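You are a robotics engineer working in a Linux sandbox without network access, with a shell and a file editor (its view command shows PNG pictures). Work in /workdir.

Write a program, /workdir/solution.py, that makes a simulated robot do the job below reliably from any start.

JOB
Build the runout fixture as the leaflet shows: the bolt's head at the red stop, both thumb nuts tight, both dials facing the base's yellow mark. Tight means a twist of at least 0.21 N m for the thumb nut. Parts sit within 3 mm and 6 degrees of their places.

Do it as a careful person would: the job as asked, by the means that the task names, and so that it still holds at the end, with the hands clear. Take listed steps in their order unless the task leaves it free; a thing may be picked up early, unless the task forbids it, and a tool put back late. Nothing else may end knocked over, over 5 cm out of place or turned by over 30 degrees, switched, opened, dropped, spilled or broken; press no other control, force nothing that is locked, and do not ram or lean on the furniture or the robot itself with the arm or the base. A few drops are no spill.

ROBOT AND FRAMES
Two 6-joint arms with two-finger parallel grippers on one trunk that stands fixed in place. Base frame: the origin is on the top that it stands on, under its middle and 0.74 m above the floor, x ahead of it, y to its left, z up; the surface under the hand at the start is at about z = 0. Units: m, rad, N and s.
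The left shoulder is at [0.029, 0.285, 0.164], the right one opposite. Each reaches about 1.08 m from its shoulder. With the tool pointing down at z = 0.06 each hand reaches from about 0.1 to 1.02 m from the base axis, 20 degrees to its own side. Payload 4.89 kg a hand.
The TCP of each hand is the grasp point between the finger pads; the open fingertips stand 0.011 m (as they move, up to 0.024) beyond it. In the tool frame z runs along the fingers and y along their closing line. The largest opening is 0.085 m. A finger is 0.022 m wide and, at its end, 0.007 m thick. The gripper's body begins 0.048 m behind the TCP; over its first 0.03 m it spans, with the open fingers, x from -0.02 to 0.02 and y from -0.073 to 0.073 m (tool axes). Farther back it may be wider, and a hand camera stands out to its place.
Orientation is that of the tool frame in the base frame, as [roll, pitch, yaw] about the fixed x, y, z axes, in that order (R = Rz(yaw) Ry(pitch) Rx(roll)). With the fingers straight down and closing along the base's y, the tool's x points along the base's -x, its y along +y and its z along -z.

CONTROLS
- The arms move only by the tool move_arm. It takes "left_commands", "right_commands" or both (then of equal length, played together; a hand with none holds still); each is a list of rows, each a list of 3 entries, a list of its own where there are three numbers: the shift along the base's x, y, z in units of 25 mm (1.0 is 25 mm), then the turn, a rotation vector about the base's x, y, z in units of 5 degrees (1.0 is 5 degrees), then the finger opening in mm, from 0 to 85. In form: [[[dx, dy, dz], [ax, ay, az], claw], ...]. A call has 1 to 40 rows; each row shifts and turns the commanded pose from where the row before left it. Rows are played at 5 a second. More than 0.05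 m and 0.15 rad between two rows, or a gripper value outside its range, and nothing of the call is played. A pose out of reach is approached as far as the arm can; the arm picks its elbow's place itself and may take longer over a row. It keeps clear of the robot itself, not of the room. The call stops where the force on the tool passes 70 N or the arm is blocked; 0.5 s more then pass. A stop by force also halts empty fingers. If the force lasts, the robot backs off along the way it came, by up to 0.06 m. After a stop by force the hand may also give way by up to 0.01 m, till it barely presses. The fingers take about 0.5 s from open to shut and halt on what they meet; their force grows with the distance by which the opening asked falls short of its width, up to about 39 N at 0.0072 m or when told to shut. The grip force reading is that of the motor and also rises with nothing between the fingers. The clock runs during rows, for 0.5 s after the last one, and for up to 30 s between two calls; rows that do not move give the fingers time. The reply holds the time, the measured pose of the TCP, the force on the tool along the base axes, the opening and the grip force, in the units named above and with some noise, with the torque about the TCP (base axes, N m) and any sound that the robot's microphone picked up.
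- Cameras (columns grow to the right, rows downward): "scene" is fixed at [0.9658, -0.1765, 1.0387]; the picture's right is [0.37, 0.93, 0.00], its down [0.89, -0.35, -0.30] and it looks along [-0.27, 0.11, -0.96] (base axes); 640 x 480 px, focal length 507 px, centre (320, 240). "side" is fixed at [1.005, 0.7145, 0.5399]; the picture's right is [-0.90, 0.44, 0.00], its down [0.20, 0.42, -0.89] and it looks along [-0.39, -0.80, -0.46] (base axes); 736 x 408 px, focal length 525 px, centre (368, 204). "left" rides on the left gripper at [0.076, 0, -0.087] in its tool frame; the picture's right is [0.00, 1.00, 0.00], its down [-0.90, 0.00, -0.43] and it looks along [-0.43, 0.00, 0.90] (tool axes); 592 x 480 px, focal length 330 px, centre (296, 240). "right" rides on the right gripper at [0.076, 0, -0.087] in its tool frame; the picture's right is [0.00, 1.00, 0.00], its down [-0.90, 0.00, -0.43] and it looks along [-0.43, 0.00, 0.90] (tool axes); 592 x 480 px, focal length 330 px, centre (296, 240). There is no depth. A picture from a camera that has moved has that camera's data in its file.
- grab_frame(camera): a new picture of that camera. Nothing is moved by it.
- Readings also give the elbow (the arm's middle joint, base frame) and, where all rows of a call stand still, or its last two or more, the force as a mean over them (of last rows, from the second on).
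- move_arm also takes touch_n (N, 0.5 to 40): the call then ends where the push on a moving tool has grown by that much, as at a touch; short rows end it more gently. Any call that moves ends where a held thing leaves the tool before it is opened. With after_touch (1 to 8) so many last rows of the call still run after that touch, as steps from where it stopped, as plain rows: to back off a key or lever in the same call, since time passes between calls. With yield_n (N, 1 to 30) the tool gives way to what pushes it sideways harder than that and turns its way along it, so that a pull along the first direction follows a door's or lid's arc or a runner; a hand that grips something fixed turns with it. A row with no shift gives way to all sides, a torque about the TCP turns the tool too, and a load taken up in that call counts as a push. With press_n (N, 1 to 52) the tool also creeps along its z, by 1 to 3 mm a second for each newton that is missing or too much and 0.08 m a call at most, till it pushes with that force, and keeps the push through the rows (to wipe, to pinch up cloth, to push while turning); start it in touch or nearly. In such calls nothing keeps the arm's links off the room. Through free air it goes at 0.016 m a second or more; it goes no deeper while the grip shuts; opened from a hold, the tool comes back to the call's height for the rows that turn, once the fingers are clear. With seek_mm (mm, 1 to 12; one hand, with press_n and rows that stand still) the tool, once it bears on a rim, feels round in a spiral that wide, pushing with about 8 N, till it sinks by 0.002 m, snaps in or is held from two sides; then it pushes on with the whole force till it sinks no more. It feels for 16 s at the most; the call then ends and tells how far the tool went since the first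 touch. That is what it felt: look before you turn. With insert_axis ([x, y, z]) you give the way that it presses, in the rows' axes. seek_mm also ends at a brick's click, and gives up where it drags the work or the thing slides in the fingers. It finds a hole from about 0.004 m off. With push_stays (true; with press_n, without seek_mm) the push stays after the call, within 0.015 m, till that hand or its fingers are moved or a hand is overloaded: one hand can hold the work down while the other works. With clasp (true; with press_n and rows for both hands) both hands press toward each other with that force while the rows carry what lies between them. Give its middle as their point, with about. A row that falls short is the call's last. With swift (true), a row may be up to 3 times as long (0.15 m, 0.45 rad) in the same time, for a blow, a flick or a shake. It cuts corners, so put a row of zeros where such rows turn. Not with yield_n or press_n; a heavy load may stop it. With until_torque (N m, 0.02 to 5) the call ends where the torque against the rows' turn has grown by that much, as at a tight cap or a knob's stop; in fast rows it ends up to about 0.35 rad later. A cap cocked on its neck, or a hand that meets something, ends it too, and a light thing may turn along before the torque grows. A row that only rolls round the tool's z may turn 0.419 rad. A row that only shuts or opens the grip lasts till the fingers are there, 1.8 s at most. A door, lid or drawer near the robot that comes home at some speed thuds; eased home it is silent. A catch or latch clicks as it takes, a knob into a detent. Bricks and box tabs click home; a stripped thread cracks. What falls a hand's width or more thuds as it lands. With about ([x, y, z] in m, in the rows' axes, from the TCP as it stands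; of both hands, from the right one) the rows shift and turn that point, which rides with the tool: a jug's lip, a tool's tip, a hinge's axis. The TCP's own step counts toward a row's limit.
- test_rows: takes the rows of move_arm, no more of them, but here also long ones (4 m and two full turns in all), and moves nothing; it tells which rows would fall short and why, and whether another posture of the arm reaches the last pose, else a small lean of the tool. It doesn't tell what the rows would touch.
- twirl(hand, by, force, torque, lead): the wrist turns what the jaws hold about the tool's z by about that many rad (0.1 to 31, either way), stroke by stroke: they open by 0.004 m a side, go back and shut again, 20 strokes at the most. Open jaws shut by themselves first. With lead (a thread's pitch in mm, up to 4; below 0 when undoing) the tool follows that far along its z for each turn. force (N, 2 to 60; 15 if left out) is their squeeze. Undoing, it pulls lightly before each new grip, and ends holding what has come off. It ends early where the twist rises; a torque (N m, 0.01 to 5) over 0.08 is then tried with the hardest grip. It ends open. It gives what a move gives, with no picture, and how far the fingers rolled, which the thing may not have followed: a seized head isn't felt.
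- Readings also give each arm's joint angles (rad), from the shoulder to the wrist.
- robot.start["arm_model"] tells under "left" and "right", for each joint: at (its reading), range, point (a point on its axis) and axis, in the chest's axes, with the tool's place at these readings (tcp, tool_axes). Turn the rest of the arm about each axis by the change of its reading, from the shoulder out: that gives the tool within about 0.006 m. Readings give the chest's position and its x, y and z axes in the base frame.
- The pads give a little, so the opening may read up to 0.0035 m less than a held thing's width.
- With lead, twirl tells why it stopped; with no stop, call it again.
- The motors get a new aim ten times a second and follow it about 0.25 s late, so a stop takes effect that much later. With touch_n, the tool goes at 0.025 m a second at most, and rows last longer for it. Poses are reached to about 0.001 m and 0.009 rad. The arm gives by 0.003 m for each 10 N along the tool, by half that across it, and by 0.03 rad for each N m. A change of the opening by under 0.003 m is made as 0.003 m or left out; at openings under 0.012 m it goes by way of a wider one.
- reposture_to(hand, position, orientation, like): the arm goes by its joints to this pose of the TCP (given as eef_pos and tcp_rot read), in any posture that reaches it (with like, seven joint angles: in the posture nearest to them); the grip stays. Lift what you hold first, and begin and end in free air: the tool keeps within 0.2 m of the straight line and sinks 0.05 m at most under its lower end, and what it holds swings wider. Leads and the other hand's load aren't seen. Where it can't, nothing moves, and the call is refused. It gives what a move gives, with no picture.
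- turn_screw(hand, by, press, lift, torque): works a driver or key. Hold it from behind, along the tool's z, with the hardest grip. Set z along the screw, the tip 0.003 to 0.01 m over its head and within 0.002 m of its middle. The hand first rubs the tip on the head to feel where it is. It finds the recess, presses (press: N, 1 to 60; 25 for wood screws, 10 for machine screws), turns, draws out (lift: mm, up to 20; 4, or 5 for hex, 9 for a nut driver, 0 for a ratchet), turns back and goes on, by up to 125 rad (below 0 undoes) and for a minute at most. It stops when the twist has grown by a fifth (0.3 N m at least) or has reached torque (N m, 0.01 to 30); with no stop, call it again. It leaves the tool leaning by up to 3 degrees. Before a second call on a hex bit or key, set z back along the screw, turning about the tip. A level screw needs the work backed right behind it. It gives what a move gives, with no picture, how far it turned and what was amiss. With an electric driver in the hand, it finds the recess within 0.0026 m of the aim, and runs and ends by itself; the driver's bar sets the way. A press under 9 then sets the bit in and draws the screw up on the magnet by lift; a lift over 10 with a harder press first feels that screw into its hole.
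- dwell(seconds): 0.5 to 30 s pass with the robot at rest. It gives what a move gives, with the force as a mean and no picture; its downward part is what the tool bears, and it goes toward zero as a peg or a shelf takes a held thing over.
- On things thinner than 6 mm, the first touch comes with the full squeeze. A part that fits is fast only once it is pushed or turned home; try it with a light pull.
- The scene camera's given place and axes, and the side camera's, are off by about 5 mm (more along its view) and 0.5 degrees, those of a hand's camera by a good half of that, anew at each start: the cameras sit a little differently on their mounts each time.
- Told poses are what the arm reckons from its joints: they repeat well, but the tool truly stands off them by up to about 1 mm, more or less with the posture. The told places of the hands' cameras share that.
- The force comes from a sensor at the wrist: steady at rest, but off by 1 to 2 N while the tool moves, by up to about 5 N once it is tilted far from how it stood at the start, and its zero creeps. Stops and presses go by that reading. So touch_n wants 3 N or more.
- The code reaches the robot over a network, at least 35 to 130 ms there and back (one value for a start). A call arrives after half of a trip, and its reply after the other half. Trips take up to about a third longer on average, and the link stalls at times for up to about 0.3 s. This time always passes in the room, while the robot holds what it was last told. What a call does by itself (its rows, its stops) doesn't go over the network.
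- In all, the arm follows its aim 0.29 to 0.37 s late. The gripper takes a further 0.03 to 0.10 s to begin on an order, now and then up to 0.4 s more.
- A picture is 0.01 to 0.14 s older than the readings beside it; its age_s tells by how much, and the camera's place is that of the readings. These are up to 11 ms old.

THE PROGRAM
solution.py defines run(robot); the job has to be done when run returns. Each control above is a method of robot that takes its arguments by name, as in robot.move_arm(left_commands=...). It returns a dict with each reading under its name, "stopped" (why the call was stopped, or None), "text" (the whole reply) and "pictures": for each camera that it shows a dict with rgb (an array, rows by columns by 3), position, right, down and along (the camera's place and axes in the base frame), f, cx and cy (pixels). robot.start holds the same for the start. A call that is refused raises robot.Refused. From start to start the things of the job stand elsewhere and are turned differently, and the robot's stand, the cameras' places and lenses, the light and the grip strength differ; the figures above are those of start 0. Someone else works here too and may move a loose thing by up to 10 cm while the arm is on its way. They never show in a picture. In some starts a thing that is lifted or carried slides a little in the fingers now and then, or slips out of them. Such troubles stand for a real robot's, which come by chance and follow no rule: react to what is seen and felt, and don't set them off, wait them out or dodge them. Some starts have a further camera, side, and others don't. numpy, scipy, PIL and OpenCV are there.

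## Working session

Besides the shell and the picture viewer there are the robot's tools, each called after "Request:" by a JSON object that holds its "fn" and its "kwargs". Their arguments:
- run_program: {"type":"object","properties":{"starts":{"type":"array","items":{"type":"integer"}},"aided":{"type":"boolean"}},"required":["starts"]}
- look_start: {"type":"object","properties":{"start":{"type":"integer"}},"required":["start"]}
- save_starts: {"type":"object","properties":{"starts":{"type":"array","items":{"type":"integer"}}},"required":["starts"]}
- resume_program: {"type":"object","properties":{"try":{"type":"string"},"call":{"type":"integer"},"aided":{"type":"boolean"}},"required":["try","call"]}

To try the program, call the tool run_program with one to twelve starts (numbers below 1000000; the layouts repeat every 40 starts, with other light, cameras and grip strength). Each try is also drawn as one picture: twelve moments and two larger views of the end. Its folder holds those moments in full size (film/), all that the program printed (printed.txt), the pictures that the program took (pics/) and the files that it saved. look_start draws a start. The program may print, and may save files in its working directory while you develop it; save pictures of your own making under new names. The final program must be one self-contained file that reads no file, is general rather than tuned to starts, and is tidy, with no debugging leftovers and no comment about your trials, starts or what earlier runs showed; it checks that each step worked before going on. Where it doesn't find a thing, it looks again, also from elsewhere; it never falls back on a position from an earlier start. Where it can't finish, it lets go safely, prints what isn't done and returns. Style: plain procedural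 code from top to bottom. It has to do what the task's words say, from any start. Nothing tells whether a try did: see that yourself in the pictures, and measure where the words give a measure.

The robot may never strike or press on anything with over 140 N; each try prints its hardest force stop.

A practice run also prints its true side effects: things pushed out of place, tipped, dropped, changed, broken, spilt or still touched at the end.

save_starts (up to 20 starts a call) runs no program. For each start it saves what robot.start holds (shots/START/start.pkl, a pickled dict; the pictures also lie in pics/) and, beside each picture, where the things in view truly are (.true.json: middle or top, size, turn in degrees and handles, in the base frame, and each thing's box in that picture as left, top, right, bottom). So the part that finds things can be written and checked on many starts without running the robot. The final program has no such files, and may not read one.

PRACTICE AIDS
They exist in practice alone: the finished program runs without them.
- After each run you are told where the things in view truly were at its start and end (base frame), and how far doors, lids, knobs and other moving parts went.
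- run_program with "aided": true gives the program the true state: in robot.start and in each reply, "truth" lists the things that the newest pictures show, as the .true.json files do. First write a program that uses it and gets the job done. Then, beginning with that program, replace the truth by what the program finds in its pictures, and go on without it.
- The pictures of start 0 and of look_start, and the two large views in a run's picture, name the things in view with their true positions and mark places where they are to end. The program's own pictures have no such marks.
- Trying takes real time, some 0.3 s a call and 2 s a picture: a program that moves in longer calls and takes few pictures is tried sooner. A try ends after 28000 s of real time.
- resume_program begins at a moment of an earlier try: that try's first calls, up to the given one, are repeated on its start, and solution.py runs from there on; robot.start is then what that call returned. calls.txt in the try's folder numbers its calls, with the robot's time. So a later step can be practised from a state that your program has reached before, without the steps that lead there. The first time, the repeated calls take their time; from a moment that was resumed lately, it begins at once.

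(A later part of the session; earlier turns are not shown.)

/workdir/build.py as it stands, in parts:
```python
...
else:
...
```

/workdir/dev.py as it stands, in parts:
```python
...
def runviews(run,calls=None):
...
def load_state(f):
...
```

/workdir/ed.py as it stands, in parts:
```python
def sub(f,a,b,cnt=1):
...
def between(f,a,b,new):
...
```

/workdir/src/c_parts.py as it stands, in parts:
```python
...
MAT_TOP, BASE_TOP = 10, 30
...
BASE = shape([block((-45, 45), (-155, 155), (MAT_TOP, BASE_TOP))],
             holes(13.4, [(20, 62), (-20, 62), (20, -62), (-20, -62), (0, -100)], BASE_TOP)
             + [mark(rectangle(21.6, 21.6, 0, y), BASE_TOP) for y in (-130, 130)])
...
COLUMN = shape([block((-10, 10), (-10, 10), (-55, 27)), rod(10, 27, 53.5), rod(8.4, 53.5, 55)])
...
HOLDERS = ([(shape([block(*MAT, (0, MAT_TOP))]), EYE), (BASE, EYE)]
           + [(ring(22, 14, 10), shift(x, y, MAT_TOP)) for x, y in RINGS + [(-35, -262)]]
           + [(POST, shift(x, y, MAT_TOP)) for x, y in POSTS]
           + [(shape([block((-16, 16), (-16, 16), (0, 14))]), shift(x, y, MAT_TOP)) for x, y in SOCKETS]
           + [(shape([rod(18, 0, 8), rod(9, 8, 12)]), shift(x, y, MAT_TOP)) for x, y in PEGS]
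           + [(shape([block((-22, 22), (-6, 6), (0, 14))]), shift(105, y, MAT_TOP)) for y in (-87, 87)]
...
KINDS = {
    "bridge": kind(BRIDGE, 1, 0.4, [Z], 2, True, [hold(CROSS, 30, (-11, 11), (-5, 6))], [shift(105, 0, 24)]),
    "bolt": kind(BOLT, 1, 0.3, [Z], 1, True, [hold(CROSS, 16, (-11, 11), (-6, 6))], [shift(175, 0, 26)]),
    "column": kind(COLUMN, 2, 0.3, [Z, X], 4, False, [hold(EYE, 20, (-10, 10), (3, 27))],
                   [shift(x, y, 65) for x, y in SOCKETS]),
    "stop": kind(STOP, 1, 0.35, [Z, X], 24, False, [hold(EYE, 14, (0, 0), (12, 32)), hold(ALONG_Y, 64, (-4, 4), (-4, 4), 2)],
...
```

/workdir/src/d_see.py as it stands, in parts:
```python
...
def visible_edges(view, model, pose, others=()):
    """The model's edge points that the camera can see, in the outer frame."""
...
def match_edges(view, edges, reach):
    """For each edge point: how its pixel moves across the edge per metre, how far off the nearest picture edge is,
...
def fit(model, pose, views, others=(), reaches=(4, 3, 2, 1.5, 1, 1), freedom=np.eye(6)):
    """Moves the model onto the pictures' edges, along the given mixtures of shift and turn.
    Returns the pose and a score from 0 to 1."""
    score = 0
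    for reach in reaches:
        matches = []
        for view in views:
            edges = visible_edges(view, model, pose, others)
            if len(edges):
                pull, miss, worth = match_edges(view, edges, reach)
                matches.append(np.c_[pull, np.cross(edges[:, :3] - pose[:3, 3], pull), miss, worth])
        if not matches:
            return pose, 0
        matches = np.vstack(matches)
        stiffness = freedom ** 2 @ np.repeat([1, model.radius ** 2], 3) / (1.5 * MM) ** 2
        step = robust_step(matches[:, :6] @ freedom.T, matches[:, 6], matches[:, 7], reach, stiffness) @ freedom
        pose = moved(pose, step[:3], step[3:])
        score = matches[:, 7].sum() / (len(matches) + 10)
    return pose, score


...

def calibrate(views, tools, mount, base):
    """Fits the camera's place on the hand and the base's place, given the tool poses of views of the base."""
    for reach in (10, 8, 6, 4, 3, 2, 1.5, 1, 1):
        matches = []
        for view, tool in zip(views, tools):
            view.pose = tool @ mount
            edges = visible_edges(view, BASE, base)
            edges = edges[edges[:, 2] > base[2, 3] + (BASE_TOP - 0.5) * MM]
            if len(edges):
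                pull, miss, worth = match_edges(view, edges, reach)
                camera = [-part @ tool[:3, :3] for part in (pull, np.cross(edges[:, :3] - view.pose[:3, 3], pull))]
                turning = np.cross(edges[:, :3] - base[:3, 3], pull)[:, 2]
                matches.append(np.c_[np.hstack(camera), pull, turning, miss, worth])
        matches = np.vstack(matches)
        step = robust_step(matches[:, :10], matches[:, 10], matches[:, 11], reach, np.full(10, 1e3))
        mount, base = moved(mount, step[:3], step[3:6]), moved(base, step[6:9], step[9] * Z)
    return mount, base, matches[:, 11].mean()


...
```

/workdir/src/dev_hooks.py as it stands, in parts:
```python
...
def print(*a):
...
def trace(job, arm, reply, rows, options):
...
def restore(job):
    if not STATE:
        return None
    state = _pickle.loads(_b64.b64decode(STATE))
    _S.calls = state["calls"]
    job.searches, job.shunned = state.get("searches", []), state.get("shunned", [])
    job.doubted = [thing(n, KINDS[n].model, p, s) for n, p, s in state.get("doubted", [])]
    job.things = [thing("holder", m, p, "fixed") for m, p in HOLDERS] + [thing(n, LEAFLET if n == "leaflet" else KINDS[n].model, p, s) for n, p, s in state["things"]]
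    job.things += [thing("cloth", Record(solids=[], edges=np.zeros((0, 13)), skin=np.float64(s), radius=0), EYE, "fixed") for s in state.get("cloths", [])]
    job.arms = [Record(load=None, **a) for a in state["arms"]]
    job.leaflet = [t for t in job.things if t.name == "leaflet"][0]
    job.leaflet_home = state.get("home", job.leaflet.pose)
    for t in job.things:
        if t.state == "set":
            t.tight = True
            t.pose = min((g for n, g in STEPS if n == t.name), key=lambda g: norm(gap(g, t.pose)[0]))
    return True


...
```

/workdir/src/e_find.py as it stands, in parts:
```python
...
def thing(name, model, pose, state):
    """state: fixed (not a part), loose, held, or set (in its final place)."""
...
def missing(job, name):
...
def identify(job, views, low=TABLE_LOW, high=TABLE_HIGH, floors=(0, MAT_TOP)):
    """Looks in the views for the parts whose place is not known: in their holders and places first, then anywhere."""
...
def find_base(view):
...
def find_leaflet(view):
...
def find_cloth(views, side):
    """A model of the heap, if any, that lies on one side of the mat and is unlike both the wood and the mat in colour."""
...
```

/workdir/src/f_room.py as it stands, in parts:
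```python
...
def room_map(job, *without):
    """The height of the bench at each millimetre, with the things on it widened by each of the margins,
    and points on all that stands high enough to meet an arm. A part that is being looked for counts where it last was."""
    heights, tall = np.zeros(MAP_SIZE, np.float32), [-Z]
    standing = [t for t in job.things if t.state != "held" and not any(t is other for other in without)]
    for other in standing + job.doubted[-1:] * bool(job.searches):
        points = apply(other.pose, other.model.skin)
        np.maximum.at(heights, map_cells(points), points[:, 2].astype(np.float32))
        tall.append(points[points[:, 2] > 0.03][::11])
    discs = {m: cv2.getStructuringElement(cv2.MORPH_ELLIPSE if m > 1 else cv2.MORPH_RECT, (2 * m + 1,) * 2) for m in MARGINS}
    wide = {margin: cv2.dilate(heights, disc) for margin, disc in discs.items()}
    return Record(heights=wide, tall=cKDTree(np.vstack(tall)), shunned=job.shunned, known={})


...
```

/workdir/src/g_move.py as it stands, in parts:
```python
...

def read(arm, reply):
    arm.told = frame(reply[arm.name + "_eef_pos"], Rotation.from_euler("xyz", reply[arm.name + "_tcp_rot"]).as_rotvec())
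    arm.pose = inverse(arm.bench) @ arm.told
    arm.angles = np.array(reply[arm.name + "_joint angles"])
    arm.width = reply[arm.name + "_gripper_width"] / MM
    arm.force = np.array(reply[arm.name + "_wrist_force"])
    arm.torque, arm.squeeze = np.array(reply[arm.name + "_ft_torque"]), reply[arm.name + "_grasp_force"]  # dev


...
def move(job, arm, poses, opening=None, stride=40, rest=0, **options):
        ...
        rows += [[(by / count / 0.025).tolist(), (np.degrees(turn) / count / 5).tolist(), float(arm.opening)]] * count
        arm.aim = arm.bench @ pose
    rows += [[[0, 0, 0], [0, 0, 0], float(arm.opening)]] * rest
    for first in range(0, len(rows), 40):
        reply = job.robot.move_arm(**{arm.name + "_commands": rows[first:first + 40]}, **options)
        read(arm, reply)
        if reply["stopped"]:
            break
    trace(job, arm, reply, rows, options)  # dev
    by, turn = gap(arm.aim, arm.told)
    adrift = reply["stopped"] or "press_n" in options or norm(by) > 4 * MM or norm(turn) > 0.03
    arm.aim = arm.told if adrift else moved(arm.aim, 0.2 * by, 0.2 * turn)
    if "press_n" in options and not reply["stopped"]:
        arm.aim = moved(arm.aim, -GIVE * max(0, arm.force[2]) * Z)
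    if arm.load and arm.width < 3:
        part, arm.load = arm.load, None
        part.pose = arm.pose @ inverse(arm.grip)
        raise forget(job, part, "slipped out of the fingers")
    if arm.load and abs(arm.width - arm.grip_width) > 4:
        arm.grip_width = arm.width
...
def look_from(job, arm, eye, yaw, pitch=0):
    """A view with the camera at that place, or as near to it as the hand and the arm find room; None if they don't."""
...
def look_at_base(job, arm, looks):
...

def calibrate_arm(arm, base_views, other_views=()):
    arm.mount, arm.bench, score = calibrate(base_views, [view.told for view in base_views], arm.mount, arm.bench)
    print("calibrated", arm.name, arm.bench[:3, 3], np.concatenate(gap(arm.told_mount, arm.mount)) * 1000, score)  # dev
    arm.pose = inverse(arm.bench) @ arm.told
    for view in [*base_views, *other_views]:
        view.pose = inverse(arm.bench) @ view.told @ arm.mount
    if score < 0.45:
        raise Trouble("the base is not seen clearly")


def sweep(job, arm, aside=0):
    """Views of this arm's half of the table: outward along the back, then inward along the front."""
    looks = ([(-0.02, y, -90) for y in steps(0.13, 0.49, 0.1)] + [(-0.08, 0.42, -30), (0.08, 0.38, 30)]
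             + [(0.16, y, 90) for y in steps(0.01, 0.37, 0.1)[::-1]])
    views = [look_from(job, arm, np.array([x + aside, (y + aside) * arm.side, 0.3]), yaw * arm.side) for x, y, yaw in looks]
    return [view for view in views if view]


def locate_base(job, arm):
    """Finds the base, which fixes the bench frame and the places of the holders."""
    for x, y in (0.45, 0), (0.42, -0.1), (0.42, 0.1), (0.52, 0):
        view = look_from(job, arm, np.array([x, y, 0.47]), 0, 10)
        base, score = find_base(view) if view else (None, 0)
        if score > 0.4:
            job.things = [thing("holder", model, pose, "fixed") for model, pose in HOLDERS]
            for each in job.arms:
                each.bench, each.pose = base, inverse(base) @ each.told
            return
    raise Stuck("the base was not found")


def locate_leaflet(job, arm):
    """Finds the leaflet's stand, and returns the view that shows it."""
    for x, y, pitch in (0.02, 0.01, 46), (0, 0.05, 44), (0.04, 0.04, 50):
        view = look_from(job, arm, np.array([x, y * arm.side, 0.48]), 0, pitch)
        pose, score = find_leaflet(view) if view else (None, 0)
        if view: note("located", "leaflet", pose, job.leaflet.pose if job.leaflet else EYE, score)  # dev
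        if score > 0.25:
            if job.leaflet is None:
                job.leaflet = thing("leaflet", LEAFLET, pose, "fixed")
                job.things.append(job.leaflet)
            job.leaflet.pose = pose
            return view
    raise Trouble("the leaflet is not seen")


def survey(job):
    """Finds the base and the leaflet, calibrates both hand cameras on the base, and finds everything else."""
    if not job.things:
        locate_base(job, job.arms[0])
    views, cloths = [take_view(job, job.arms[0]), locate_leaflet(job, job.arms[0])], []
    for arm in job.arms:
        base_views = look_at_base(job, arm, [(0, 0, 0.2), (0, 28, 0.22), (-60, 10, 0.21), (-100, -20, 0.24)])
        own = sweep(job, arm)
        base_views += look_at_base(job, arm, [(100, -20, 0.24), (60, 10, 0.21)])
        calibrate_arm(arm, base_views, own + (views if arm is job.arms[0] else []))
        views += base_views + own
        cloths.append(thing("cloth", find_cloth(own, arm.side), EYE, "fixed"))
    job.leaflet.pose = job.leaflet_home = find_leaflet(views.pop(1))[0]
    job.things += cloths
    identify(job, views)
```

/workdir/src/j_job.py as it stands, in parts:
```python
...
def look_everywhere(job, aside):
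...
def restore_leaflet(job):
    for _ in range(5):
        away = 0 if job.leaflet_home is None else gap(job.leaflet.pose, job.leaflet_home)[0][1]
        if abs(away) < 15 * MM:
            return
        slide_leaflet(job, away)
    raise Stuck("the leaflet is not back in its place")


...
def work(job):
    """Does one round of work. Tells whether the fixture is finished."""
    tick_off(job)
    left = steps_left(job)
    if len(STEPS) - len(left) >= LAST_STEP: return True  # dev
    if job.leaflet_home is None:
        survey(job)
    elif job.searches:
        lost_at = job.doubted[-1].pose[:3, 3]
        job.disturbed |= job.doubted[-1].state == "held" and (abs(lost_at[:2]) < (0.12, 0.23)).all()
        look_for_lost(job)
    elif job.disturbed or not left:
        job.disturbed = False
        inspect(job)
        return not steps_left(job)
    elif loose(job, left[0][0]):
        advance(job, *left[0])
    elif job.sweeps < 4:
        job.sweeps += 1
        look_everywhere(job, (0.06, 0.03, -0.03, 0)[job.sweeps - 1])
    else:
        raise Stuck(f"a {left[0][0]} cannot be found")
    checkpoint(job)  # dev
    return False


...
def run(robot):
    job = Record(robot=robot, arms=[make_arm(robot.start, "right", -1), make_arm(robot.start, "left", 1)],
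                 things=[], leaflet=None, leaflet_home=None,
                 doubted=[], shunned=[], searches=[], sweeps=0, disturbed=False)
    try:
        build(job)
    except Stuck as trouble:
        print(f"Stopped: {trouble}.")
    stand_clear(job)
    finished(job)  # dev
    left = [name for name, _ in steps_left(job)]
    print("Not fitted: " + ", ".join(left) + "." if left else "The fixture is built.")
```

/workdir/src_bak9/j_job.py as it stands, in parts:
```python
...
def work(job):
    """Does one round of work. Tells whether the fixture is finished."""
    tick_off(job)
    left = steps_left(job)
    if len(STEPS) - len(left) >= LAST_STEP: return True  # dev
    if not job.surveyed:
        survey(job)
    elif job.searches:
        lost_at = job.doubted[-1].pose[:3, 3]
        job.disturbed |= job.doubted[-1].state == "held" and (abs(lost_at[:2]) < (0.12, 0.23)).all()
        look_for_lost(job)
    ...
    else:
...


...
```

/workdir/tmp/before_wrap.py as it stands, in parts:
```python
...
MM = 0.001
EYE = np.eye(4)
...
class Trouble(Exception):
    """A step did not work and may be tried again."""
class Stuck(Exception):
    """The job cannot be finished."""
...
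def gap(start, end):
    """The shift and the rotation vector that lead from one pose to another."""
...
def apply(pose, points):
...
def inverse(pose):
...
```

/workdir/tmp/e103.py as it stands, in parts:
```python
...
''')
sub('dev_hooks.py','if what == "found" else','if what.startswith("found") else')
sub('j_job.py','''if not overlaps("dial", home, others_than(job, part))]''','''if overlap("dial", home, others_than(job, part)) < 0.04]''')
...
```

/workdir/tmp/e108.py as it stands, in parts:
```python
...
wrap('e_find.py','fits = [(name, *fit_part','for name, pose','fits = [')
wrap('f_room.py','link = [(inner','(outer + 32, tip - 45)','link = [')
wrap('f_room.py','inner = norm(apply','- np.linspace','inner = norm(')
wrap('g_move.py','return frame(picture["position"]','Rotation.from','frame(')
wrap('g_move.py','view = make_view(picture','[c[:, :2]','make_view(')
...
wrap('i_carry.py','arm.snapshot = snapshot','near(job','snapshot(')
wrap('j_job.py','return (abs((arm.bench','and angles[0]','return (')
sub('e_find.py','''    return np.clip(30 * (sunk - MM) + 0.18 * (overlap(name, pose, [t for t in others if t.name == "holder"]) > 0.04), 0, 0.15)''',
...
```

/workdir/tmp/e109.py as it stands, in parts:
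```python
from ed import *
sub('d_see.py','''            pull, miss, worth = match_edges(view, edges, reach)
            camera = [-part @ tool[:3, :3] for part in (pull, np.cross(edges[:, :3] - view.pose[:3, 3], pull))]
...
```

```bash
cd /workdir; cat > tmp/e110.py <<'EOF'
from ed import *
between('d_see.py','def calibrate(views','            if len(edges):\n                pull, miss, worth = match_edges(view, edges, reach)\n                camera','''def calibrate(views, tools, mount, others):
    """Fits the camera's place on the hand and the base's place, given the tool poses of the views.
    Only views from far apart tell a turn of the base from a turn of the camera."""
    base = EYE
    for reach in (10, 8, 6, 4, 3, 2, 1.5, 1, 1):
        matches = []
        for view, tool in zip(views, tools):
            view.pose = tool @ mount
            edges = visible_edges(view, BASE, base, others)
            edges = edges[edges[:, 2] > base[2, 3] + (BASE_TOP - 0.5) * MM]
''')
between('g_move.py','def calibrate_arm(','def sweep(','''def calibrate_arm(job, arm, views):
    tools = [inverse(arm.bench) @ view.told for view in views]
    mount, base, score = calibrate(views, tools, arm.mount, [t for t in job.things if t.state == "set"])
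    print("calibrated", arm.name, (arm.bench @ base)[:3, 3] * 1000, gap(EYE, arm.bench @ base)[1] * 1000, np.concatenate(gap(arm.told_mount, mount)) * 1000, score)  # dev
    if score < 0.45:
        raise Trouble("the base is not seen clearly")
    arm.mount, arm.bench, arm.pose = mount, arm.bench @ base, inverse(base) @ arm.pose
    for view in views:
        view.pose = inverse(arm.bench) @ view.told @ arm.mount


''')
between('g_move.py','def locate_base(','def locate_leaflet(','''def locate_base(job, arm):
    """Finds the base, which fixes the bench frame and the places of the holders, and returns the view that shows it."""
    for x, y in (0.45, 0), (0.42, -0.1), (0.42, 0.1), (0.52, 0):
        view = look_from(job, arm, apply(inverse(arm.bench), np.array([x, y, 0.47])), 0, 10)
        if view is None:
            continue
        view.pose = arm.bench @ view.pose
        base, score = find_base(view)
        print("base", base[:3, 3] * 1000, gap(EYE, base)[1] * 1000, score)  # dev
        if score > 0.35:
            job.things = job.things or [thing("holder", model, pose, "fixed") for model, pose in HOLDERS]
            for other in [t for t in job.things if t.name in ("leaflet", "cloth")]:
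                other.pose = inverse(base) @ arm.bench @ other.pose
            for each in job.arms:
                each.bench, each.pose = base, inverse(base) @ each.told
            return view
    raise Stuck("the base was not found")


''')
between('g_move.py','def survey(job)',None,'''def survey(job):
    """Finds the base and the leaflet, calibrates both hand cameras on the base, and finds all that is not yet fitted."""
    first = job.arms[0]
    views, cloths = [locate_base(job, first), locate_leaflet(job, first)], []
    for arm in job.arms:
        own = look_at_base(job, arm, [(0, 0, 0.2), (0, 28, 0.22), (-60, 10, 0.21), (-100, -20, 0.24)])
        side = sweep(job, arm)
        own += side + look_at_base(job, arm, [(100, -20, 0.24), (60, 10, 0.21)])
        calibrate_arm(job, arm, own + (views if arm is first else []))
        views += own
        cloths.append(thing("cloth", find_cloth(side, arm.side), EYE, "fixed"))
    job.leaflet.pose = find_leaflet(views.pop(1))[0]
    if job.leaflet_home is None:
        job.leaflet_home = first.bench @ job.leaflet.pose
    job.things = [t for t in job.things if t.state != "loose" and t.name != "cloth"] + cloths
    identify(job, views)
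    job.surveyed = True


''')
sub('g_move.py','''    trace(job, arm, reply, rows, options)  # dev
''','''    trace(job, arm, reply, rows, options)  # dev
    if any(knock in (reply["stopped"] or "") for knock in KNOCKS):
        job.surveyed, job.disturbed = False, True
''')
sub('g_move.py','''

def read(arm''','''KNOCKS = ("passed its limit", "was blocked")  # stops after which things, the mat too, may have moved


def read(arm''')
sub('j_job.py','''    if job.leaflet_home is None:
        survey(job)
''','''    if not job.surveyed:
        survey(job)
        if any(missing(job, name) for name in KINDS):
            look_everywhere(job, 0.03)
''')
sub('j_job.py','''        away = 0 if job.leaflet_home is None else gap(job.leaflet.pose, job.leaflet_home)[0][1]
''','''        away = 0 if job.leaflet_home is None else gap(job.arms[0].bench @ job.leaflet.pose, job.leaflet_home)[0][1]
''')
sub('j_job.py','things=[], leaflet=None, leaflet_home=None,','things=[], leaflet=None, leaflet_home=None, surveyed=False,')
sub('f_room.py','''A part that is being looked for counts where it last was."""''','''A part that is being looked for counts where it last was,
    and while a column is missing both sockets count as filled."""''')
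sub('f_room.py','''    for other in standing + job.doubted[-1:] * bool(job.searches):
''','''    if job.things and missing(job, "column"):
        standing += [thing("column", COLUMN, home, "loose") for home in KINDS["column"].homes]
    for other in standing + job.doubted[-1:] * bool(job.searches):
''')
sub('dev_hooks.py','''    job.leaflet_home = state.get("home", job.leaflet.pose)
''','''    job.leaflet_home, job.surveyed = state.get("home", job.leaflet.pose), True
    if job.leaflet_home[0, 3] < 0:
        job.leaflet_home = job.arms[0].bench @ job.leaflet_home
''')
EOF
PYTHONPATH=. python tmp/e110.py; sed -n 1,10p src/g_move.py; tail -5 src/g_move.py | cat -A | cut -c1-60
cat > t76.py <<'EOF'
from dev import *
def first_state(run):
    st=sorted(glob.glob(f'runs/{run}/state*.pkl'),key=lambda f:int(f.split('state')[1][:-4]))
    return (st[0],int(st[0].split('state')[1][:-4])) if st else (None,999)
if __name__=='__main__':
  for run in sys.argv[1:]:
    run=run.split('/')[-1]; f,n=first_state(run)
    if n>90: continue
    job=load_state(f)
    V=list(runviews(run,lambda d:d['call']<=n).values()); out=[]
    b0=V[1].d.bench
    for a in job.arms:
        own=[v for v in V[1:] if v.d.arm==a.name]; res=[]
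        for vs in own[-18:],own:
            m,b,s=calibrate(vs,[inverse(b0)@v.d.told for v in vs],a.told_mount,[])
            res.append((m,b0@b,s))
        out.append(res)
    yaw=lambda b:gap(EYE,b)[1][2]*1000
    print(run,' '.join('| L-R %s %5.1f R %6.1f s %.2f %.2f'%(gap(r[1],l[1])[0]*1000,yaw(l[1])-yaw(r[1]),yaw(r[1]),r[2],l[2]) for r,l in zip(*out)),'first',gap(b0,out[0][1][1])[0]*1000,round(yaw(b0)),'%.2f'%find_base(V[0])[1],flush=True)
EOF
(python t76.py runs/02[3568]* runs/032* > tmp/cal.txt 2>&1); cat tmp/cal.txt
```

```text
# ---------------------------------------------------------------- moving and looking

DOWN = spin(Y, 180)
GIVE = 0.42 * MM  # how far a pressing hand stays behind its commanded pose, for each newton
KNOCKS = ("passed its limit", "was blocked")  # stops after which things, the mat too, may have moved


def read(arm, reply):
    arm.told = frame(reply[arm.name + "_eef_pos"], Rotation.from_euler("xyz", reply[arm.name + "_tcp_rot"]).as_rotvec())
    arm.pose = inverse(arm.bench) @ arm.told
    job.things = [t for t in job.things if t.state != "loose
    identify(job, views)$
    job.surveyed = True$
$
$
023_start1 | L-R [ 0.2 -0.1  0.3]   0.0 R    0.4 s 0.75 0.75 | L-R [ 0.2 -0.1  0.3]   0.1 R    0.3 s 0.76 0.75 first [ 5.6 -0.4 -0.3] -1 0.66
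023_start10 | L-R [-0.3 -0.1 -0.2]   0.3 R    0.4 s 0.80 0.72 | L-R [-0.3 -0.1 -0.4]   0.2 R    0.4 s 0.80 0.72 first [-1.7 -2.2 -0.3] 1 0.78
023_start11 | L-R [-0.4 -0.5 -0.3]  -0.6 R   -0.4 s 0.74 0.74 | L-R [-0.4 -0.5 -0.5]  -0.6 R   -0.3 s 0.75 0.74 first [ 1.4 -0.4 -0.5] -4 0.77
023_start21 | L-R [-0.7  0.5 -0.1]  -0.2 R    0.8 s 0.79 0.74 | L-R [-0.7  0.5 -0.1]   0.1 R    0.5 s 0.80 0.74 first [-1.3 -2.1 -0.7] -3 0.79
023_start24 | L-R [ 0.1 -0.5  0.1]  -1.1 R    0.5 s 0.75 0.77 | L-R [ 0.1 -0.5  0. ]  -1.3 R    0.6 s 0.75 0.77 first [ 0.2 -3.1 -0.2] 1 0.69
023_start3 | L-R [ 0.3  0.8 -0.8]   1.1 R    0.0 s 0.77 0.76 | L-R [ 0.3  0.9 -0.5]   1.3 R   -0.1 s 0.77 0.76 first [-3.7  0.8  0.1] -7 0.79
023_start5 | L-R [-0.  -0.2 -0.3]   0.2 R    0.3 s 0.76 0.72 | L-R [-0.  -0.2 -0. ]   0.1 R    0.4 s 0.77 0.72 first [-1.8  0.5  0.1] 1 0.78
023_start9 | L-R [-0.   0.7  0.1]  -1.4 R    1.6 s 0.76 0.74 | L-R [-0.   0.7  0.2]  -1.5 R    1.6 s 0.76 0.74 first [ 3.5  3.4 -0.3] -1 0.77
025_start10 | L-R [-0.3 -0.1  0.1]   0.6 R    0.4 s 0.80 0.72 | L-R [-0.3 -0.1  0. ]   0.5 R    0.5 s 0.80 0.72 first [-1.7 -2.3 -0.2] 1 0.79
025_start13 | L-R [-0.6  0.2 -0. ]   1.6 R   -0.3 s 0.78 0.79 | L-R [-0.6  0.2  0.1]   1.6 R   -0.2 s 0.78 0.79 first [ 0.3 -0.9 -0.3] 3 0.68
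025_start15 | L-R [ 0.1  0.3 -1.4]  -0.9 R    0.2 s 0.78 0.77 | L-R [ 0.1  0.3 -1.1]  -1.1 R    0.4 s 0.78 0.77 first [0.3 3.6 0.3] 0 0.81
025_start17 | L-R [-1.3  0.7  0.2]   0.3 R   -0.7 s 0.74 0.76 | L-R [-1.3  0.7 -0.1]   0.5 R   -0.9 s 0.75 0.76 first [-2.6 -2.3 -0.3] -5 0.78
025_start18 | L-R [0.  0.1 1.2]   0.2 R    0.2 s 0.81 0.77 | L-R [0.  0.  1.1]   0.4 R    0.0 s 0.81 0.77 first [ 4.2 -0.9 -0.3] -2 0.69
025_start20 | L-R [-0.3  0.3 -0.5]  -0.2 R    0.3 s 0.77 0.79 | L-R [-0.3  0.3 -0.3]  -0.3 R    0.5 s 0.78 0.79 first [-2.  -2.  -0.1] -3 0.76
025_start22 | L-R [-0.8  1.   0.6]  -0.3 R    0.5 s 0.74 0.76 | L-R [-0.9  0.9  0.3]   0.1 R    0.0 s 0.73 0.76 first [ 1.7  1.9 -0.8] -5 0.76
025_start23 | L-R [ 0.1 -0.  -0.3]   0.2 R    0.8 s 0.77 0.76 | L-R [ 0.1 -0.  -0.2]   0.3 R    0.7 s 0.78 0.76 first [-0.7 -2.2 -0. ] -2 0.79
025_start25 | L-R [0.7 0.  0.5]  -0.6 R    1.1 s 0.79 0.72 | L-R [0.7 0.1 0.6]  -0.5 R    1.1 s 0.79 0.72 first [ 0.2 -0.5 -0.8] -3 0.77
025_start26 | L-R [-0.5  0.2 -0.5]   0.1 R   -0.2 s 0.80 0.75 | L-R [-0.5  0.2 -0.3]   0.0 R   -0.1 s 0.80 0.75 first [ 6.1 -0.3  0.2] 1 0.80
025_start9 | L-R [-0.   0.7  0.4]  -0.9 R    1.4 s 0.75 0.75 | L-R [-0.   0.7  0.2]  -1.0 R    1.4 s 0.76 0.75 first [ 3.3  3.5 -0.3] -2 0.73
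026_start16 | L-R [0.1 0.4 0.4]   0.3 R   -0.3 s 0.80 0.69 | L-R [0.1 0.4 0.2]   0.4 R   -0.3 s 0.81 0.69 first [ 1.5 -1.3 -0.3] 4 0.81
026_start27 | L-R [-0.7 -0.  -1. ]  -1.0 R    0.3 s 0.73 0.75 | L-R [-0.7  0.  -1. ]  -1.0 R    0.4 s 0.73 0.75 first [ 4.6 -1.5  0. ] 0 0.66
026_start28 | L-R [-0.5 -0.  -0.6]  -1.4 R    0.9 s 0.75 0.73 | L-R [-0.5  0.  -0.6]  -1.5 R    1.0 s 0.75 0.73 first [-2.  -1.2 -0.2] 5 0.55
026_start29 | L-R [ 0.1 -0.2  1. ]  -1.9 R    0.6 s 0.79 0.76 | L-R [ 0.1 -0.1  1. ]  -1.9 R    0.6 s 0.79 0.76 first [-0.2  0.2 -0.7] 2 0.77
026_start30 | L-R [ 0.  -0.1  0.4]  -1.1 R    0.4 s 0.76 0.74 | L-R [ 0.  -0.1  0.5]  -0.9 R    0.2 s 0.76 0.74 first [-1.3 -3.3 -0.5] 1 0.71
026_start31 | L-R [0.6 0.2 0.6]   0.0 R    0.7 s 0.74 0.75 | L-R [0.6 0.2 0.7]   0.1 R    0.7 s 0.74 0.75 first [-0.   2.8 -0.9] 0 0.78
026_start32 | L-R [-0.2 -0.2  0.9]  -0.7 R   -0.1 s 0.78 0.77 | L-R [-0.2 -0.2  0.6]  -0.8 R    0.1 s 0.79 0.77 first [-0.5  1.3 -0.9] 1 0.74
026_start33 | L-R [0.1 0.5 0.3]   0.6 R    0.2 s 0.72 0.73 | L-R [0.1 0.5 0.4]   0.7 R    0.2 s 0.72 0.73 first [-0.7 -1.7 -0.1] -5 0.67
028_start34 | L-R [-0.3 -0.3  0.5]  -1.5 R    0.6 s 0.79 0.74 | L-R [-0.3 -0.4 -0. ]  -1.4 R    0.5 s 0.78 0.74 first [ 2.1 -1.3 -0.4] -6 0.70
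028_start35 | L-R [-0.7  0.   0.5]   0.7 R   -1.7 s 0.77 0.74 | L-R [-0.7  0.   0.1]   0.7 R   -1.6 s 0.77 0.74 first [ 3.7 -0.5 -0.2] -3 0.56
028_start36 | L-R [ 0.2  0.  -0.2]  -0.5 R    0.5 s 0.80 0.78 | L-R [ 0.2  0.  -0.3]  -0.4 R    0.4 s 0.80 0.78 first [-0.1  2.7 -0.6] 0 0.74
028_start37 | L-R [-0.6  1.1  1.1]   2.6 R   -0.7 s 0.77 0.75 | L-R [-0.6  1.1  1. ]   2.6 R   -0.7 s 0.78 0.75 first [-1.2  2.2 -0.3] -2 0.62
028_start38 | L-R [0.2 0.3 0.2]   0.9 R   -0.3 s 0.78 0.80 | L-R [0.2 0.3 0.3]   0.9 R   -0.4 s 0.79 0.80 first [ 1.2 -2.  -0.6] -2 0.69
028_start39 | L-R [0.4 0.2 0.9]  -0.3 R    1.0 s 0.77 0.73 | L-R [0.4 0.2 0.6]  -0.1 R    0.8 s 0.77 0.73 first [-0.2 -2.5 -0.3] -5 0.69
028_start56 | L-R [0.7 0.8 1.4]   0.8 R   -0.4 s 0.77 0.72 | L-R [0.7 0.8 1. ]   1.0 R   -0.6 s 0.76 0.72 first [-2.4  3.1 -1.2] -4 0.69
028_start67 | L-R [-0.  -0.2 -0.2]  -1.3 R    0.3 s 0.77 0.76 | L-R [-0.  -0.2 -0.3]  -1.3 R    0.2 s 0.77 0.76 first [-1.5 -4.2 -0.2] -1 0.61
032_start126 | L-R [-0.6  0.5 -0.3]   1.0 R    0.6 s 0.79 0.73 | L-R [-0.6  0.5  0.1]   1.1 R    0.5 s 0.78 0.73 first [-0.3 -2.4 -0. ] 7 0.75
```

```bash
cd /workdir; sed -n 112,150p runs/030_start126/calls.txt | tr '\n' ';'; echo; python t74.py 030_start126 108 140 | tail -16; grep CHECKPOINT runs/028_start34/log.txt | cut -c1-70 | tail -12
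```

```text
112 268.6 s grab_frame;113 270.2 s move_arm;114 274.0 s move_arm;115 276.4 s move_arm;116 279.1 s move_arm;117 282.3 s move_arm;118 283.6 s move_arm;119 285.2 s move_arm;120 287.1 s move_arm;121 287.2 s grab_frame;122 289.2 s move_arm;123 289.3 s grab_frame;124 291.1 s move_arm;125 291.2 s grab_frame;126 302.4 s move_arm;127 306.4 s move_arm;128 306.5 s grab_frame;129 308.7 s move_arm;130 308.8 s grab_frame;131 310.8 s move_arm;132 310.9 s grab_frame;133 314.5 s move_arm;134 314.6 s grab_frame;135 316.8 s move_arm;136 316.9 s grab_frame;137 318.8 s move_arm;138 319.0 s grab_frame;139 351.9 s move_arm;140 357.0 s move_arm;141 357.1 s grab_frame;142 358.9 s move_arm;143 359.0 s grab_frame;144 360.8 s move_arm;145 360.9 s grab_frame;146 362.8 s move_arm;147 362.9 s grab_frame;148 364.7 s move_arm;149 364.8 s grab_frame;150 367.8 s move_arm;
852 852
109 264.4 130_left.png {'position': [0.311, 0.238, 0.143], 'along': [0.441, -0.231, -0.867]}
112 268.6 133_left.png {'position': [0.314, 0.241, 0.112], 'along': [0.444, -0.225, -0.867]}
121 287.2 143_left.png {'position': [0.44, 0.148, 0.196], 'along': [0.308, -0.301, -0.903]}
123 289.3 145_left.png {'position': [0.531, 0.241, 0.195], 'along': [0.308, -0.301, -0.902]}
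125 291.2 147_left.png {'position': [0.433, 0.246, 0.186], 'along': [0.309, -0.301, -0.902]}
128 306.5 151_left.png {'position': [0.392, 0.178, 0.273], 'along': [0.211, 0.371, -0.904]}
130 308.8 153_left.png {'position': [0.567, 0.08, 0.273], 'along': [0.208, 0.377, -0.902]}
132 310.9 155_left.png {'position': [0.425, 0.03, 0.259], 'along': [0.208, 0.378, -0.902]}
134 314.6 157_left.png {'position': [0.416, 0.11, 0.274], 'along': [0.381, -0.208, -0.901]}
136 316.9 159_left.png {'position': [0.513, 0.285, 0.273], 'along': [0.382, -0.209, -0.9]}
138 319.0 162_left.png {'position': [0.366, 0.252, 0.259], 'along': [0.378, -0.206, -0.903]}
CHECKPOINT call 362 done 8 t613 cpu181 missing []
CHECKPOINT call 386 done 9 t647 cpu184 missing []
CHECKPOINT call 405 done 10 t673 cpu188 missing []
CHECKPOINT call 430 done 11 t719 cpu192 missing []
CHECKPOINT call 453 done 12 t753 cpu196 missing []
CHECKPOINT call 472 done 13 t780 cpu200 missing []
CHECKPOINT call 492 done 14 t810 cpu204 missing []
CHECKPOINT call 512 done 15 t839 cpu208 missing []
CHECKPOINT call 533 done 16 t1028 cpu211 missing []
CHECKPOINT call 554 done 17 t1211 cpu213 missing []
CHECKPOINT call 573 done 18 t1242 cpu218 missing []
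CHECKPOINT call 593 done 19 t1273 cpu221 missing []
```

View /workdir/tmp/a.png

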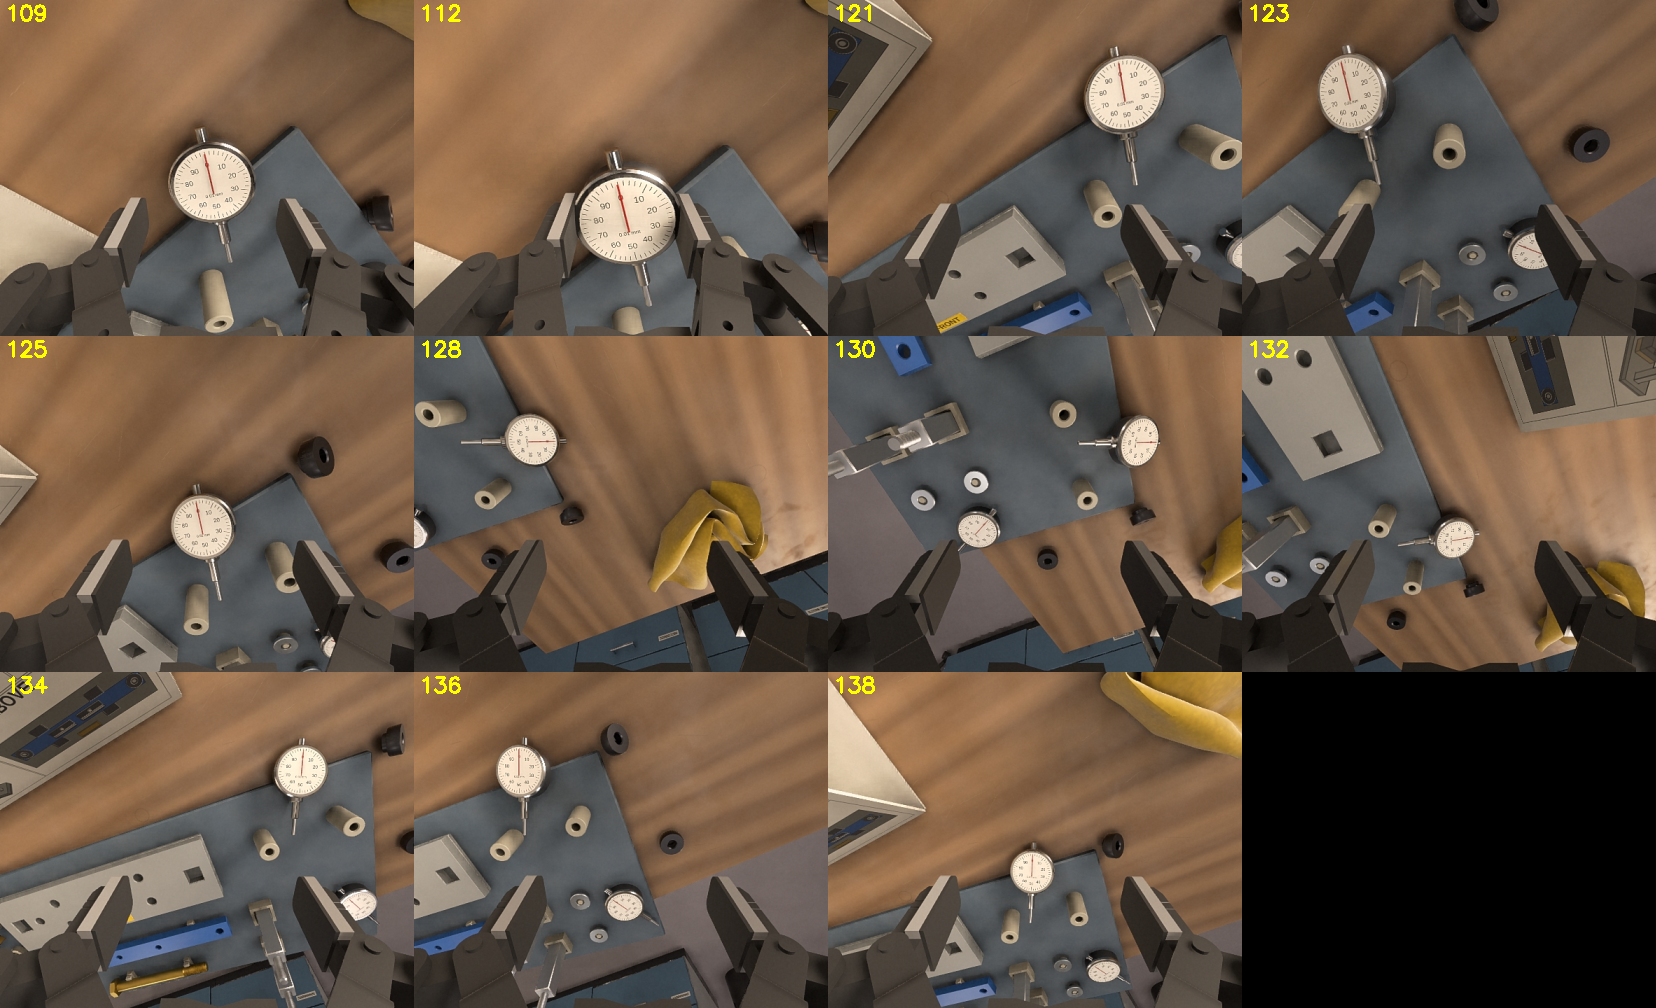

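```bash
cd /workdir; cat > tmp/x_knock.py <<'EOF'

_restore = restore
def restore(job):
    _restore(job)
    job.surveyed, job.disturbed = False, True
    for a in job.arms:
        read(a, job.robot.start); a.aim = a.told
    return True
EOF
python build.py state=runs/032_start126/state99.pkl last=3 verbose=0 setbacks=6 extra=tmp/x_knock.py
```

```text
2124 lines
```

Request:
{"fn": "resume_program", "kwargs": {"try": "030_start126", "call": 125, "aided": true}}

```text
start 126: the program ran to its end; ended at 651 s after 204 calls; force stops 1, the hardest at 98 N; side effects: none; picture: runs/034_start126/film.png
truly, at the start (base frame, m): dowel pin middle [0.489, -0.399, 0.027], turned 84.0 degrees; dowel pin middle [0.712, -0.42, 0.017], turned 168.0 degrees; dowel pin middle [0.569, -0.316, 0.027], turned 8.0 degrees; dowel pin middle [0.444, -0.327, 0.027], turned 17.0 degrees; riser block middle [0.635, -0.362, 0.016], turned 90.0 degrees; vee block middle [0.627, -0.497, 0.014], turned -105.0 degrees; riser block middle [0.5, -0.333, 0.016], turned -154.0 degrees; vee block middle [0.499, -0.499, 0.014], turned -171.0 degrees; end stop middle [0.44, -0.362, 0.042], turned 90.0 degrees; long test bolt middle [0.651, -0.1, 0.026], turned -180.0 degrees; gauge bridge middle [0.58, -0.1, 0.024], turned 90.0 degrees; square column middle [0.645, 0.097, 0.065], turned 90.0 degrees; thick washer middle [0.645, 0.165, 0.02], turned 90.0 degrees; square column middle [0.575, 0.097, 0.065], turned 90.0 degrees; thick washer middle [0.575, 0.165, 0.02], turned 90.0 degrees; dial gauge middle [0.396, 0.189, 0.019], turned 59.0 degrees
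truly, at the end (base frame, m): dowel pin middle [0.524, -0.052, 0.035], turned 80.0 degrees; dowel pin middle [0.712, -0.42, 0.017], turned 168.0 degrees; dowel pin middle [0.544, -0.181, 0.035], turned -15.0 degrees; dowel pin middle [0.504, -0.175, 0.035], turned 9.0 degrees; riser block middle [0.649, -0.401, 0.016], turned 81.0 degrees; vee block middle [0.626, -0.512, 0.014], turned -100.0 degrees; riser block middle [0.52, -0.351, 0.016], turned -163.0 degrees; vee block middle [0.496, -0.51, 0.014], turned -176.0 degrees; end stop middle [0.456, -0.369, 0.042], turned 81.0 degrees; long test bolt middle [0.706, -0.144, 0.026], turned 170.0 degrees; gauge bridge middle [0.636, -0.133, 0.024], turned 81.0 degrees; square column middle [0.734, 0.05, 0.065], turned 80.0 degrees; thick washer middle [0.745, 0.117, 0.02], turned 80.0 degrees; square column middle [0.665, 0.062, 0.065], turned 80.0 degrees; thick washer middle [0.676, 0.129, 0.02], turned 81.0 degrees; dial gauge middle [0.572, 0.196, 0.065], turned 49.0 degrees
Not fitted: dowel, riser, riser, vee, vee, stop, bolt, column, column, bridge, washer, washer, nut, nut, dial, dial.
END call 303 t651 cpu115 setbacks 0 mem 593 cores 2
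```

```bash
cd /workdir; grep -v "^  #.* [lr] n" runs/034_start126/log.txt | cut -c1-170 | head -70
```

```text
base [ 534.7 -116.6    0. ] [   0.     0.  -161.6] 0.653049436707775
  #104 t305 located leaflet at[-159.6  -20.5    0. ] d[-1.3 -0.5 -0.3] r[0. 0. 0.] s0.50
calibrated right [ 534.  -116.8   -0.2] [   0.     0.  -163.4] [-2.7 -1.5 -3.3  0.1  6.5  7. ] 0.774633364661938
calibrated left [ 533.6 -116.1    1. ] [   0.     0.  -161.5] [-0.7 -3.2  1.9 -0.1 -5.6 -1.7] 0.749653548832365
  #177 t406 found (odd 0.00) bridge at[104.    0.4  24. ] d[0. 0. 0.] r[0. 0. 0.] s0.68 up[-0.  0.  1.]
  #177 t406 found (odd 0.00) washer at[100.5 264.3  20. ] d[0. 0. 0.] r[0. 0. 0.] s0.65 up[ 0. -0.  1.]
  #177 t406 found (odd 0.00) stop at[ -35.2 -261.7   42. ] d[0. 0. 0.] r[0. 0. 0.] s0.62 up[-0.  0.  1.]
  #177 t406 found (odd 0.00) washer at[170.5 264.2  20. ] d[0. 0. 0.] r[0. 0. 0.] s0.64 up[-0. -0.  1.]
  #177 t406 found (odd 0.00) column at[170.5 196.4  65. ] d[0. 0. 0.] r[0. 0. 0.] s0.54 up[0. 0. 1.]
  #177 t406 found (odd 0.00) column at[101.  196.9  65. ] d[0. 0. 0.] r[0. 0. 0.] s0.52 up[-0.  0.  1.]
  #177 t406 found (odd 0.00) bolt at[174.2   1.1  26. ] d[0. 0. 0.] r[0. 0. 0.] s0.48 up[0. 0. 1.]
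  #177 t406 found (odd 0.00) dowel at[ -31.1 -226.5   27. ] d[0. 0. 0.] r[0. 0. 0.] s0.60 up[-0.  0.  1.]
  #177 t406 found (odd 0.00) dowel at[  13.7 -298.9   27. ] d[0. 0. 0.] r[0. 0. 0.] s0.60 up[ 0. -0.  1.]
  #177 t406 found (odd 0.00) riser at[  24.8 -232.9   16. ] d[0. 0. 0.] r[0. 0. 0.] s0.70 up[-0. -0.  1.]
  #177 t406 found (odd 0.00) riser at[ 159.8 -262.3   16. ] d[0. 0. 0.] r[0. 0. 0.] s0.69 up[0. 0. 1.]
  #177 t406 found (odd 0.00) dowel at[ 225.3 -270.2   17. ] d[0. 0. 0.] r[0. 0. 0.] s0.55 up[-0.  0.  1.]
  #177 t406 found (odd 0.00) nut at[ 59.2 406.    8. ] d[0. 0. 0.] r[0. 0. 0.] s0.63 up[-0. -0.  1.]
  #177 t406 found (odd 0.00) dial at[123.4 321.4  19. ] d[0. 0. 0.] r[0. 0. 0.] s0.56 up[ 1.  0. -0.]
  #177 t406 found (odd 0.00) vee at[  26.9 -394.6   14. ] d[0. 0. 0.] r[0. 0. 0.] s0.59 up[-0.  0.  1.]
  #177 t406 found (odd 0.00) dowel at[  93.9 -216.1   27. ] d[0. 0. 0.] r[0. 0. 0.] s0.52 up[-0. -0.  1.]
  #177 t406 found (odd 0.00) dial at[-78.1 278.9  18.1] d[0. 0. 0.] r[0. 0. 0.] s0.52 up[ 0.9  0.1 -0.3]
  #177 t406 found (odd 0.02) vee at[ 155.3 -375.3   14. ] d[0. 0. 0.] r[0. 0. 0.] s0.55 up[-0. -0.  1.]
  #177 t406 found (odd 0.00) nut at[-75.9 378.1  12.7] d[0. 0. 0.] r[ 0. -0.  0.] s0.60 up[-0.7  0.   0.7]
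CHECKPOINT call 177 done 0 t406 cpu88 missing []
  #183 t444 located dial at[-77.5 278.9  16.5] d[ 0.6 -0.  -1.6] r[-1.3 -0.2  0.8] s0.59
plan dial left True 3.8 50.0 60.0 54 70 70 [ 6.  0. 14.]
  #185 t452 glance dial at[-77.8 279.4  16.5] d[-0.3  0.6  0. ] r[ 0.  -0.   0.1] s0.55
  #191 t465 slide dial at[ 8.4  0.  14.8] d[ 2.   0.  -0.1] r[2.1 2.  3.5] s0.43
  #193 t468 slide dial at[ 8.4 -0.  14.8] d[0. 0. 0.] r[0. 0. 0.] s0.46
  #194 t472 lowered dial at[  0.6 306.3  99.5] d[ 0.9 -0.1 17.7] r[-0.2  0.3 -0. ] s0.00
  #195 t474 pressed dial at[  1.1 306.5  82.3] d[1.5 0.1 0.5] r[ 0.1  0.5 -0.1] s0.00
  #199 t478 glance dial at[-13.7 314.5  81.7] d[ 0.1 -0.6  0. ] r[-0.   0.  -0.9] s0.62
CHECKPOINT call 199 done 0 t478 cpu97 missing []
  #205 t490 located washer at[100.6 264.5  20. ] d[0.1 0.2 0. ] r[0.  0.  2.7] s0.58
  #205 t490 located dial at[124.  321.9  19. ] d[ 0.6  0.4 -0. ] r[-0.  -0.   0.2] s0.52
plan dial left True 3.1 45.0 45.0 54 70 70 [-6. -0. 15.]
  #207 t497 glance dial at[123.7 322.3  19. ] d[-0.3  0.4  0. ] r[-0.   0.   0.1] s0.34
  #213 t509 slide dial at[-6.5  0.  17.8] d[-0.1  0.   2.4] r[-0.1 -0.9  0.1] s0.51
  #215 t512 slide dial at[-6.5  0.  17.8] d[0. 0. 0.] r[0. 0. 0.] s0.50
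  #216 t515 lowered dial at[-18.5 241.8 107. ] d[ 0.9  0.3 17.7] r[-0.   0.1 -0.3] s0.00
  #217 t518 pressed dial at[-17.6 242.2  89. ] d[ 1.8  0.7 -0.3] r[-0.2 -0.5  0.3] s0.00
  #221 t523 glance dial at[-12.4 224.8  80.8] d[ 0.6 -0.9  0. ] r[ 0.  -0.   0.1] s0.60
CHECKPOINT call 221 done 0 t523 cpu104 missing []
  #228 t535 located stop at[ -35.3 -261.6   42. ] d[-0.1  0.1  0. ] r[-0. -0. -1.] s0.58
  #228 t535 located riser at[  24.7 -232.8   16. ] d[-0.1  0.   0. ] r[0.  0.  0.1] s0.63
  #228 t535 located dowel at[ -31.1 -226.8   27. ] d[ 0.  -0.2  0. ] r[-0.  -0.  -6.4] s0.55
plan dowel right True 0.4 0.0 0.0 12 28 28 [ 0.  0. 21.]
  #230 t538 glance dowel at[ -31.3 -226.8   27. ] d[-0.2  0.   0. ] r[ 0.   0.  -1.9] s0.50
  #236 t546 slide dowel at[ 0.7  0.  21. ] d[0. 0. 0.] r[0. 0. 0.] s0.53
  #237 t549 lowered dowel at[-19.8 -61.2  64. ] d[0.  0.1 8. ] r[-0.1  0.1 -0.1] s0.00
  #238 t552 pressed dowel at[-19.6 -61.3  60.5] d[0.2 0.1 4.5] r[ 0.2  0.2 -0.1] s0.00
  #244 t560 pushed dowel at[-20.2 -61.7  78.7] d[-0.2  0.3  2.5] r[-0. -0.  0.] s20.00
  #245 t562 pushed dowel at[-20.9 -61.8  75.8] d[-0.9  0.2 -0.4] r[ 0.  -0.3  0. ] s28.00
  #246 t565 pushed dowel at[-21.4 -61.9  75.7] d[-1.4  0.1 -0.5] r[ 0.1 -0.5 -0. ] s36.00
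  #248 t566 glance dowel at[-19.3 -62.2  34.5] d[ 0.7 -0.2  0. ] r[ 0.   0.  -0.4] s0.47
CHECKPOINT call 248 done 1 t566 cpu107 missing []
  #254 t573 located riser at[  24.9 -233.    16. ] d[ 0.2 -0.2 -0. ] r[-0. -0. -0.] s0.67
  #254 t573 located riser at[ 159.7 -262.3   16. ] d[-0.1  0.   0. ] r[-0.  -0.  -0.1] s0.61
  #254 t573 located dowel at[  94.1 -216.1   27. ] d[ 0.1 -0.1  0. ] r[ 0.  -0.   5.8] s0.56
plan dowel right True 0.4 0.0 0.0 12 28 28 [ 0.  0. 21.]
  #256 t576 glance dowel at[  94.1 -216.1   27. ] d[-0.   0.1  0. ] r[0.  0.  1.6] s0.51
  #262 t584 slide dowel at[ 0.6  0.  21. ] d[0. 0. 0.] r[0. 0. 0.] s0.54
  #263 t587 lowered dowel at[ 20.4 -61.1  65.4] d[0.1 0.4 9.4] r[-0.2  0.   0.2] s0.00
  #264 t589 pressed dowel at[ 20.1 -61.2  62.1] d[-0.2  0.3  6.1] r[-0.1 -0.2  0.2] s0.00
  #270 t598 pushed dowel at[ 19.9 -62.7  80.6] d[-0.1 -0.7  4.4] r[-0.2  0.1  0. ] s20.00
  #271 t600 pushed dowel at[ 19.7 -63.   75.7] d[-0.3 -1.  -0.5] r[-0.1 -0.2  0.1] s28.00
  #272 t602 pushed dowel at[ 19.5 -63.3  75.6] d[-0.5 -1.3 -0.6] r[ 0.1 -0.4 -0. ] s36.00
  #274 t604 glance dowel at[ 20.5 -61.6  34.4] d[0.5 0.4 0. ] r[ 0.   0.  -0.5] s0.49
CHECKPOINT call 274 done 2 t604 cpu110 missing []
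  #280 t612 located stop at[ -35.1 -261.8   42. ] d[ 0.1 -0.2  0. ] r[0.  0.  7.4] s0.62
```

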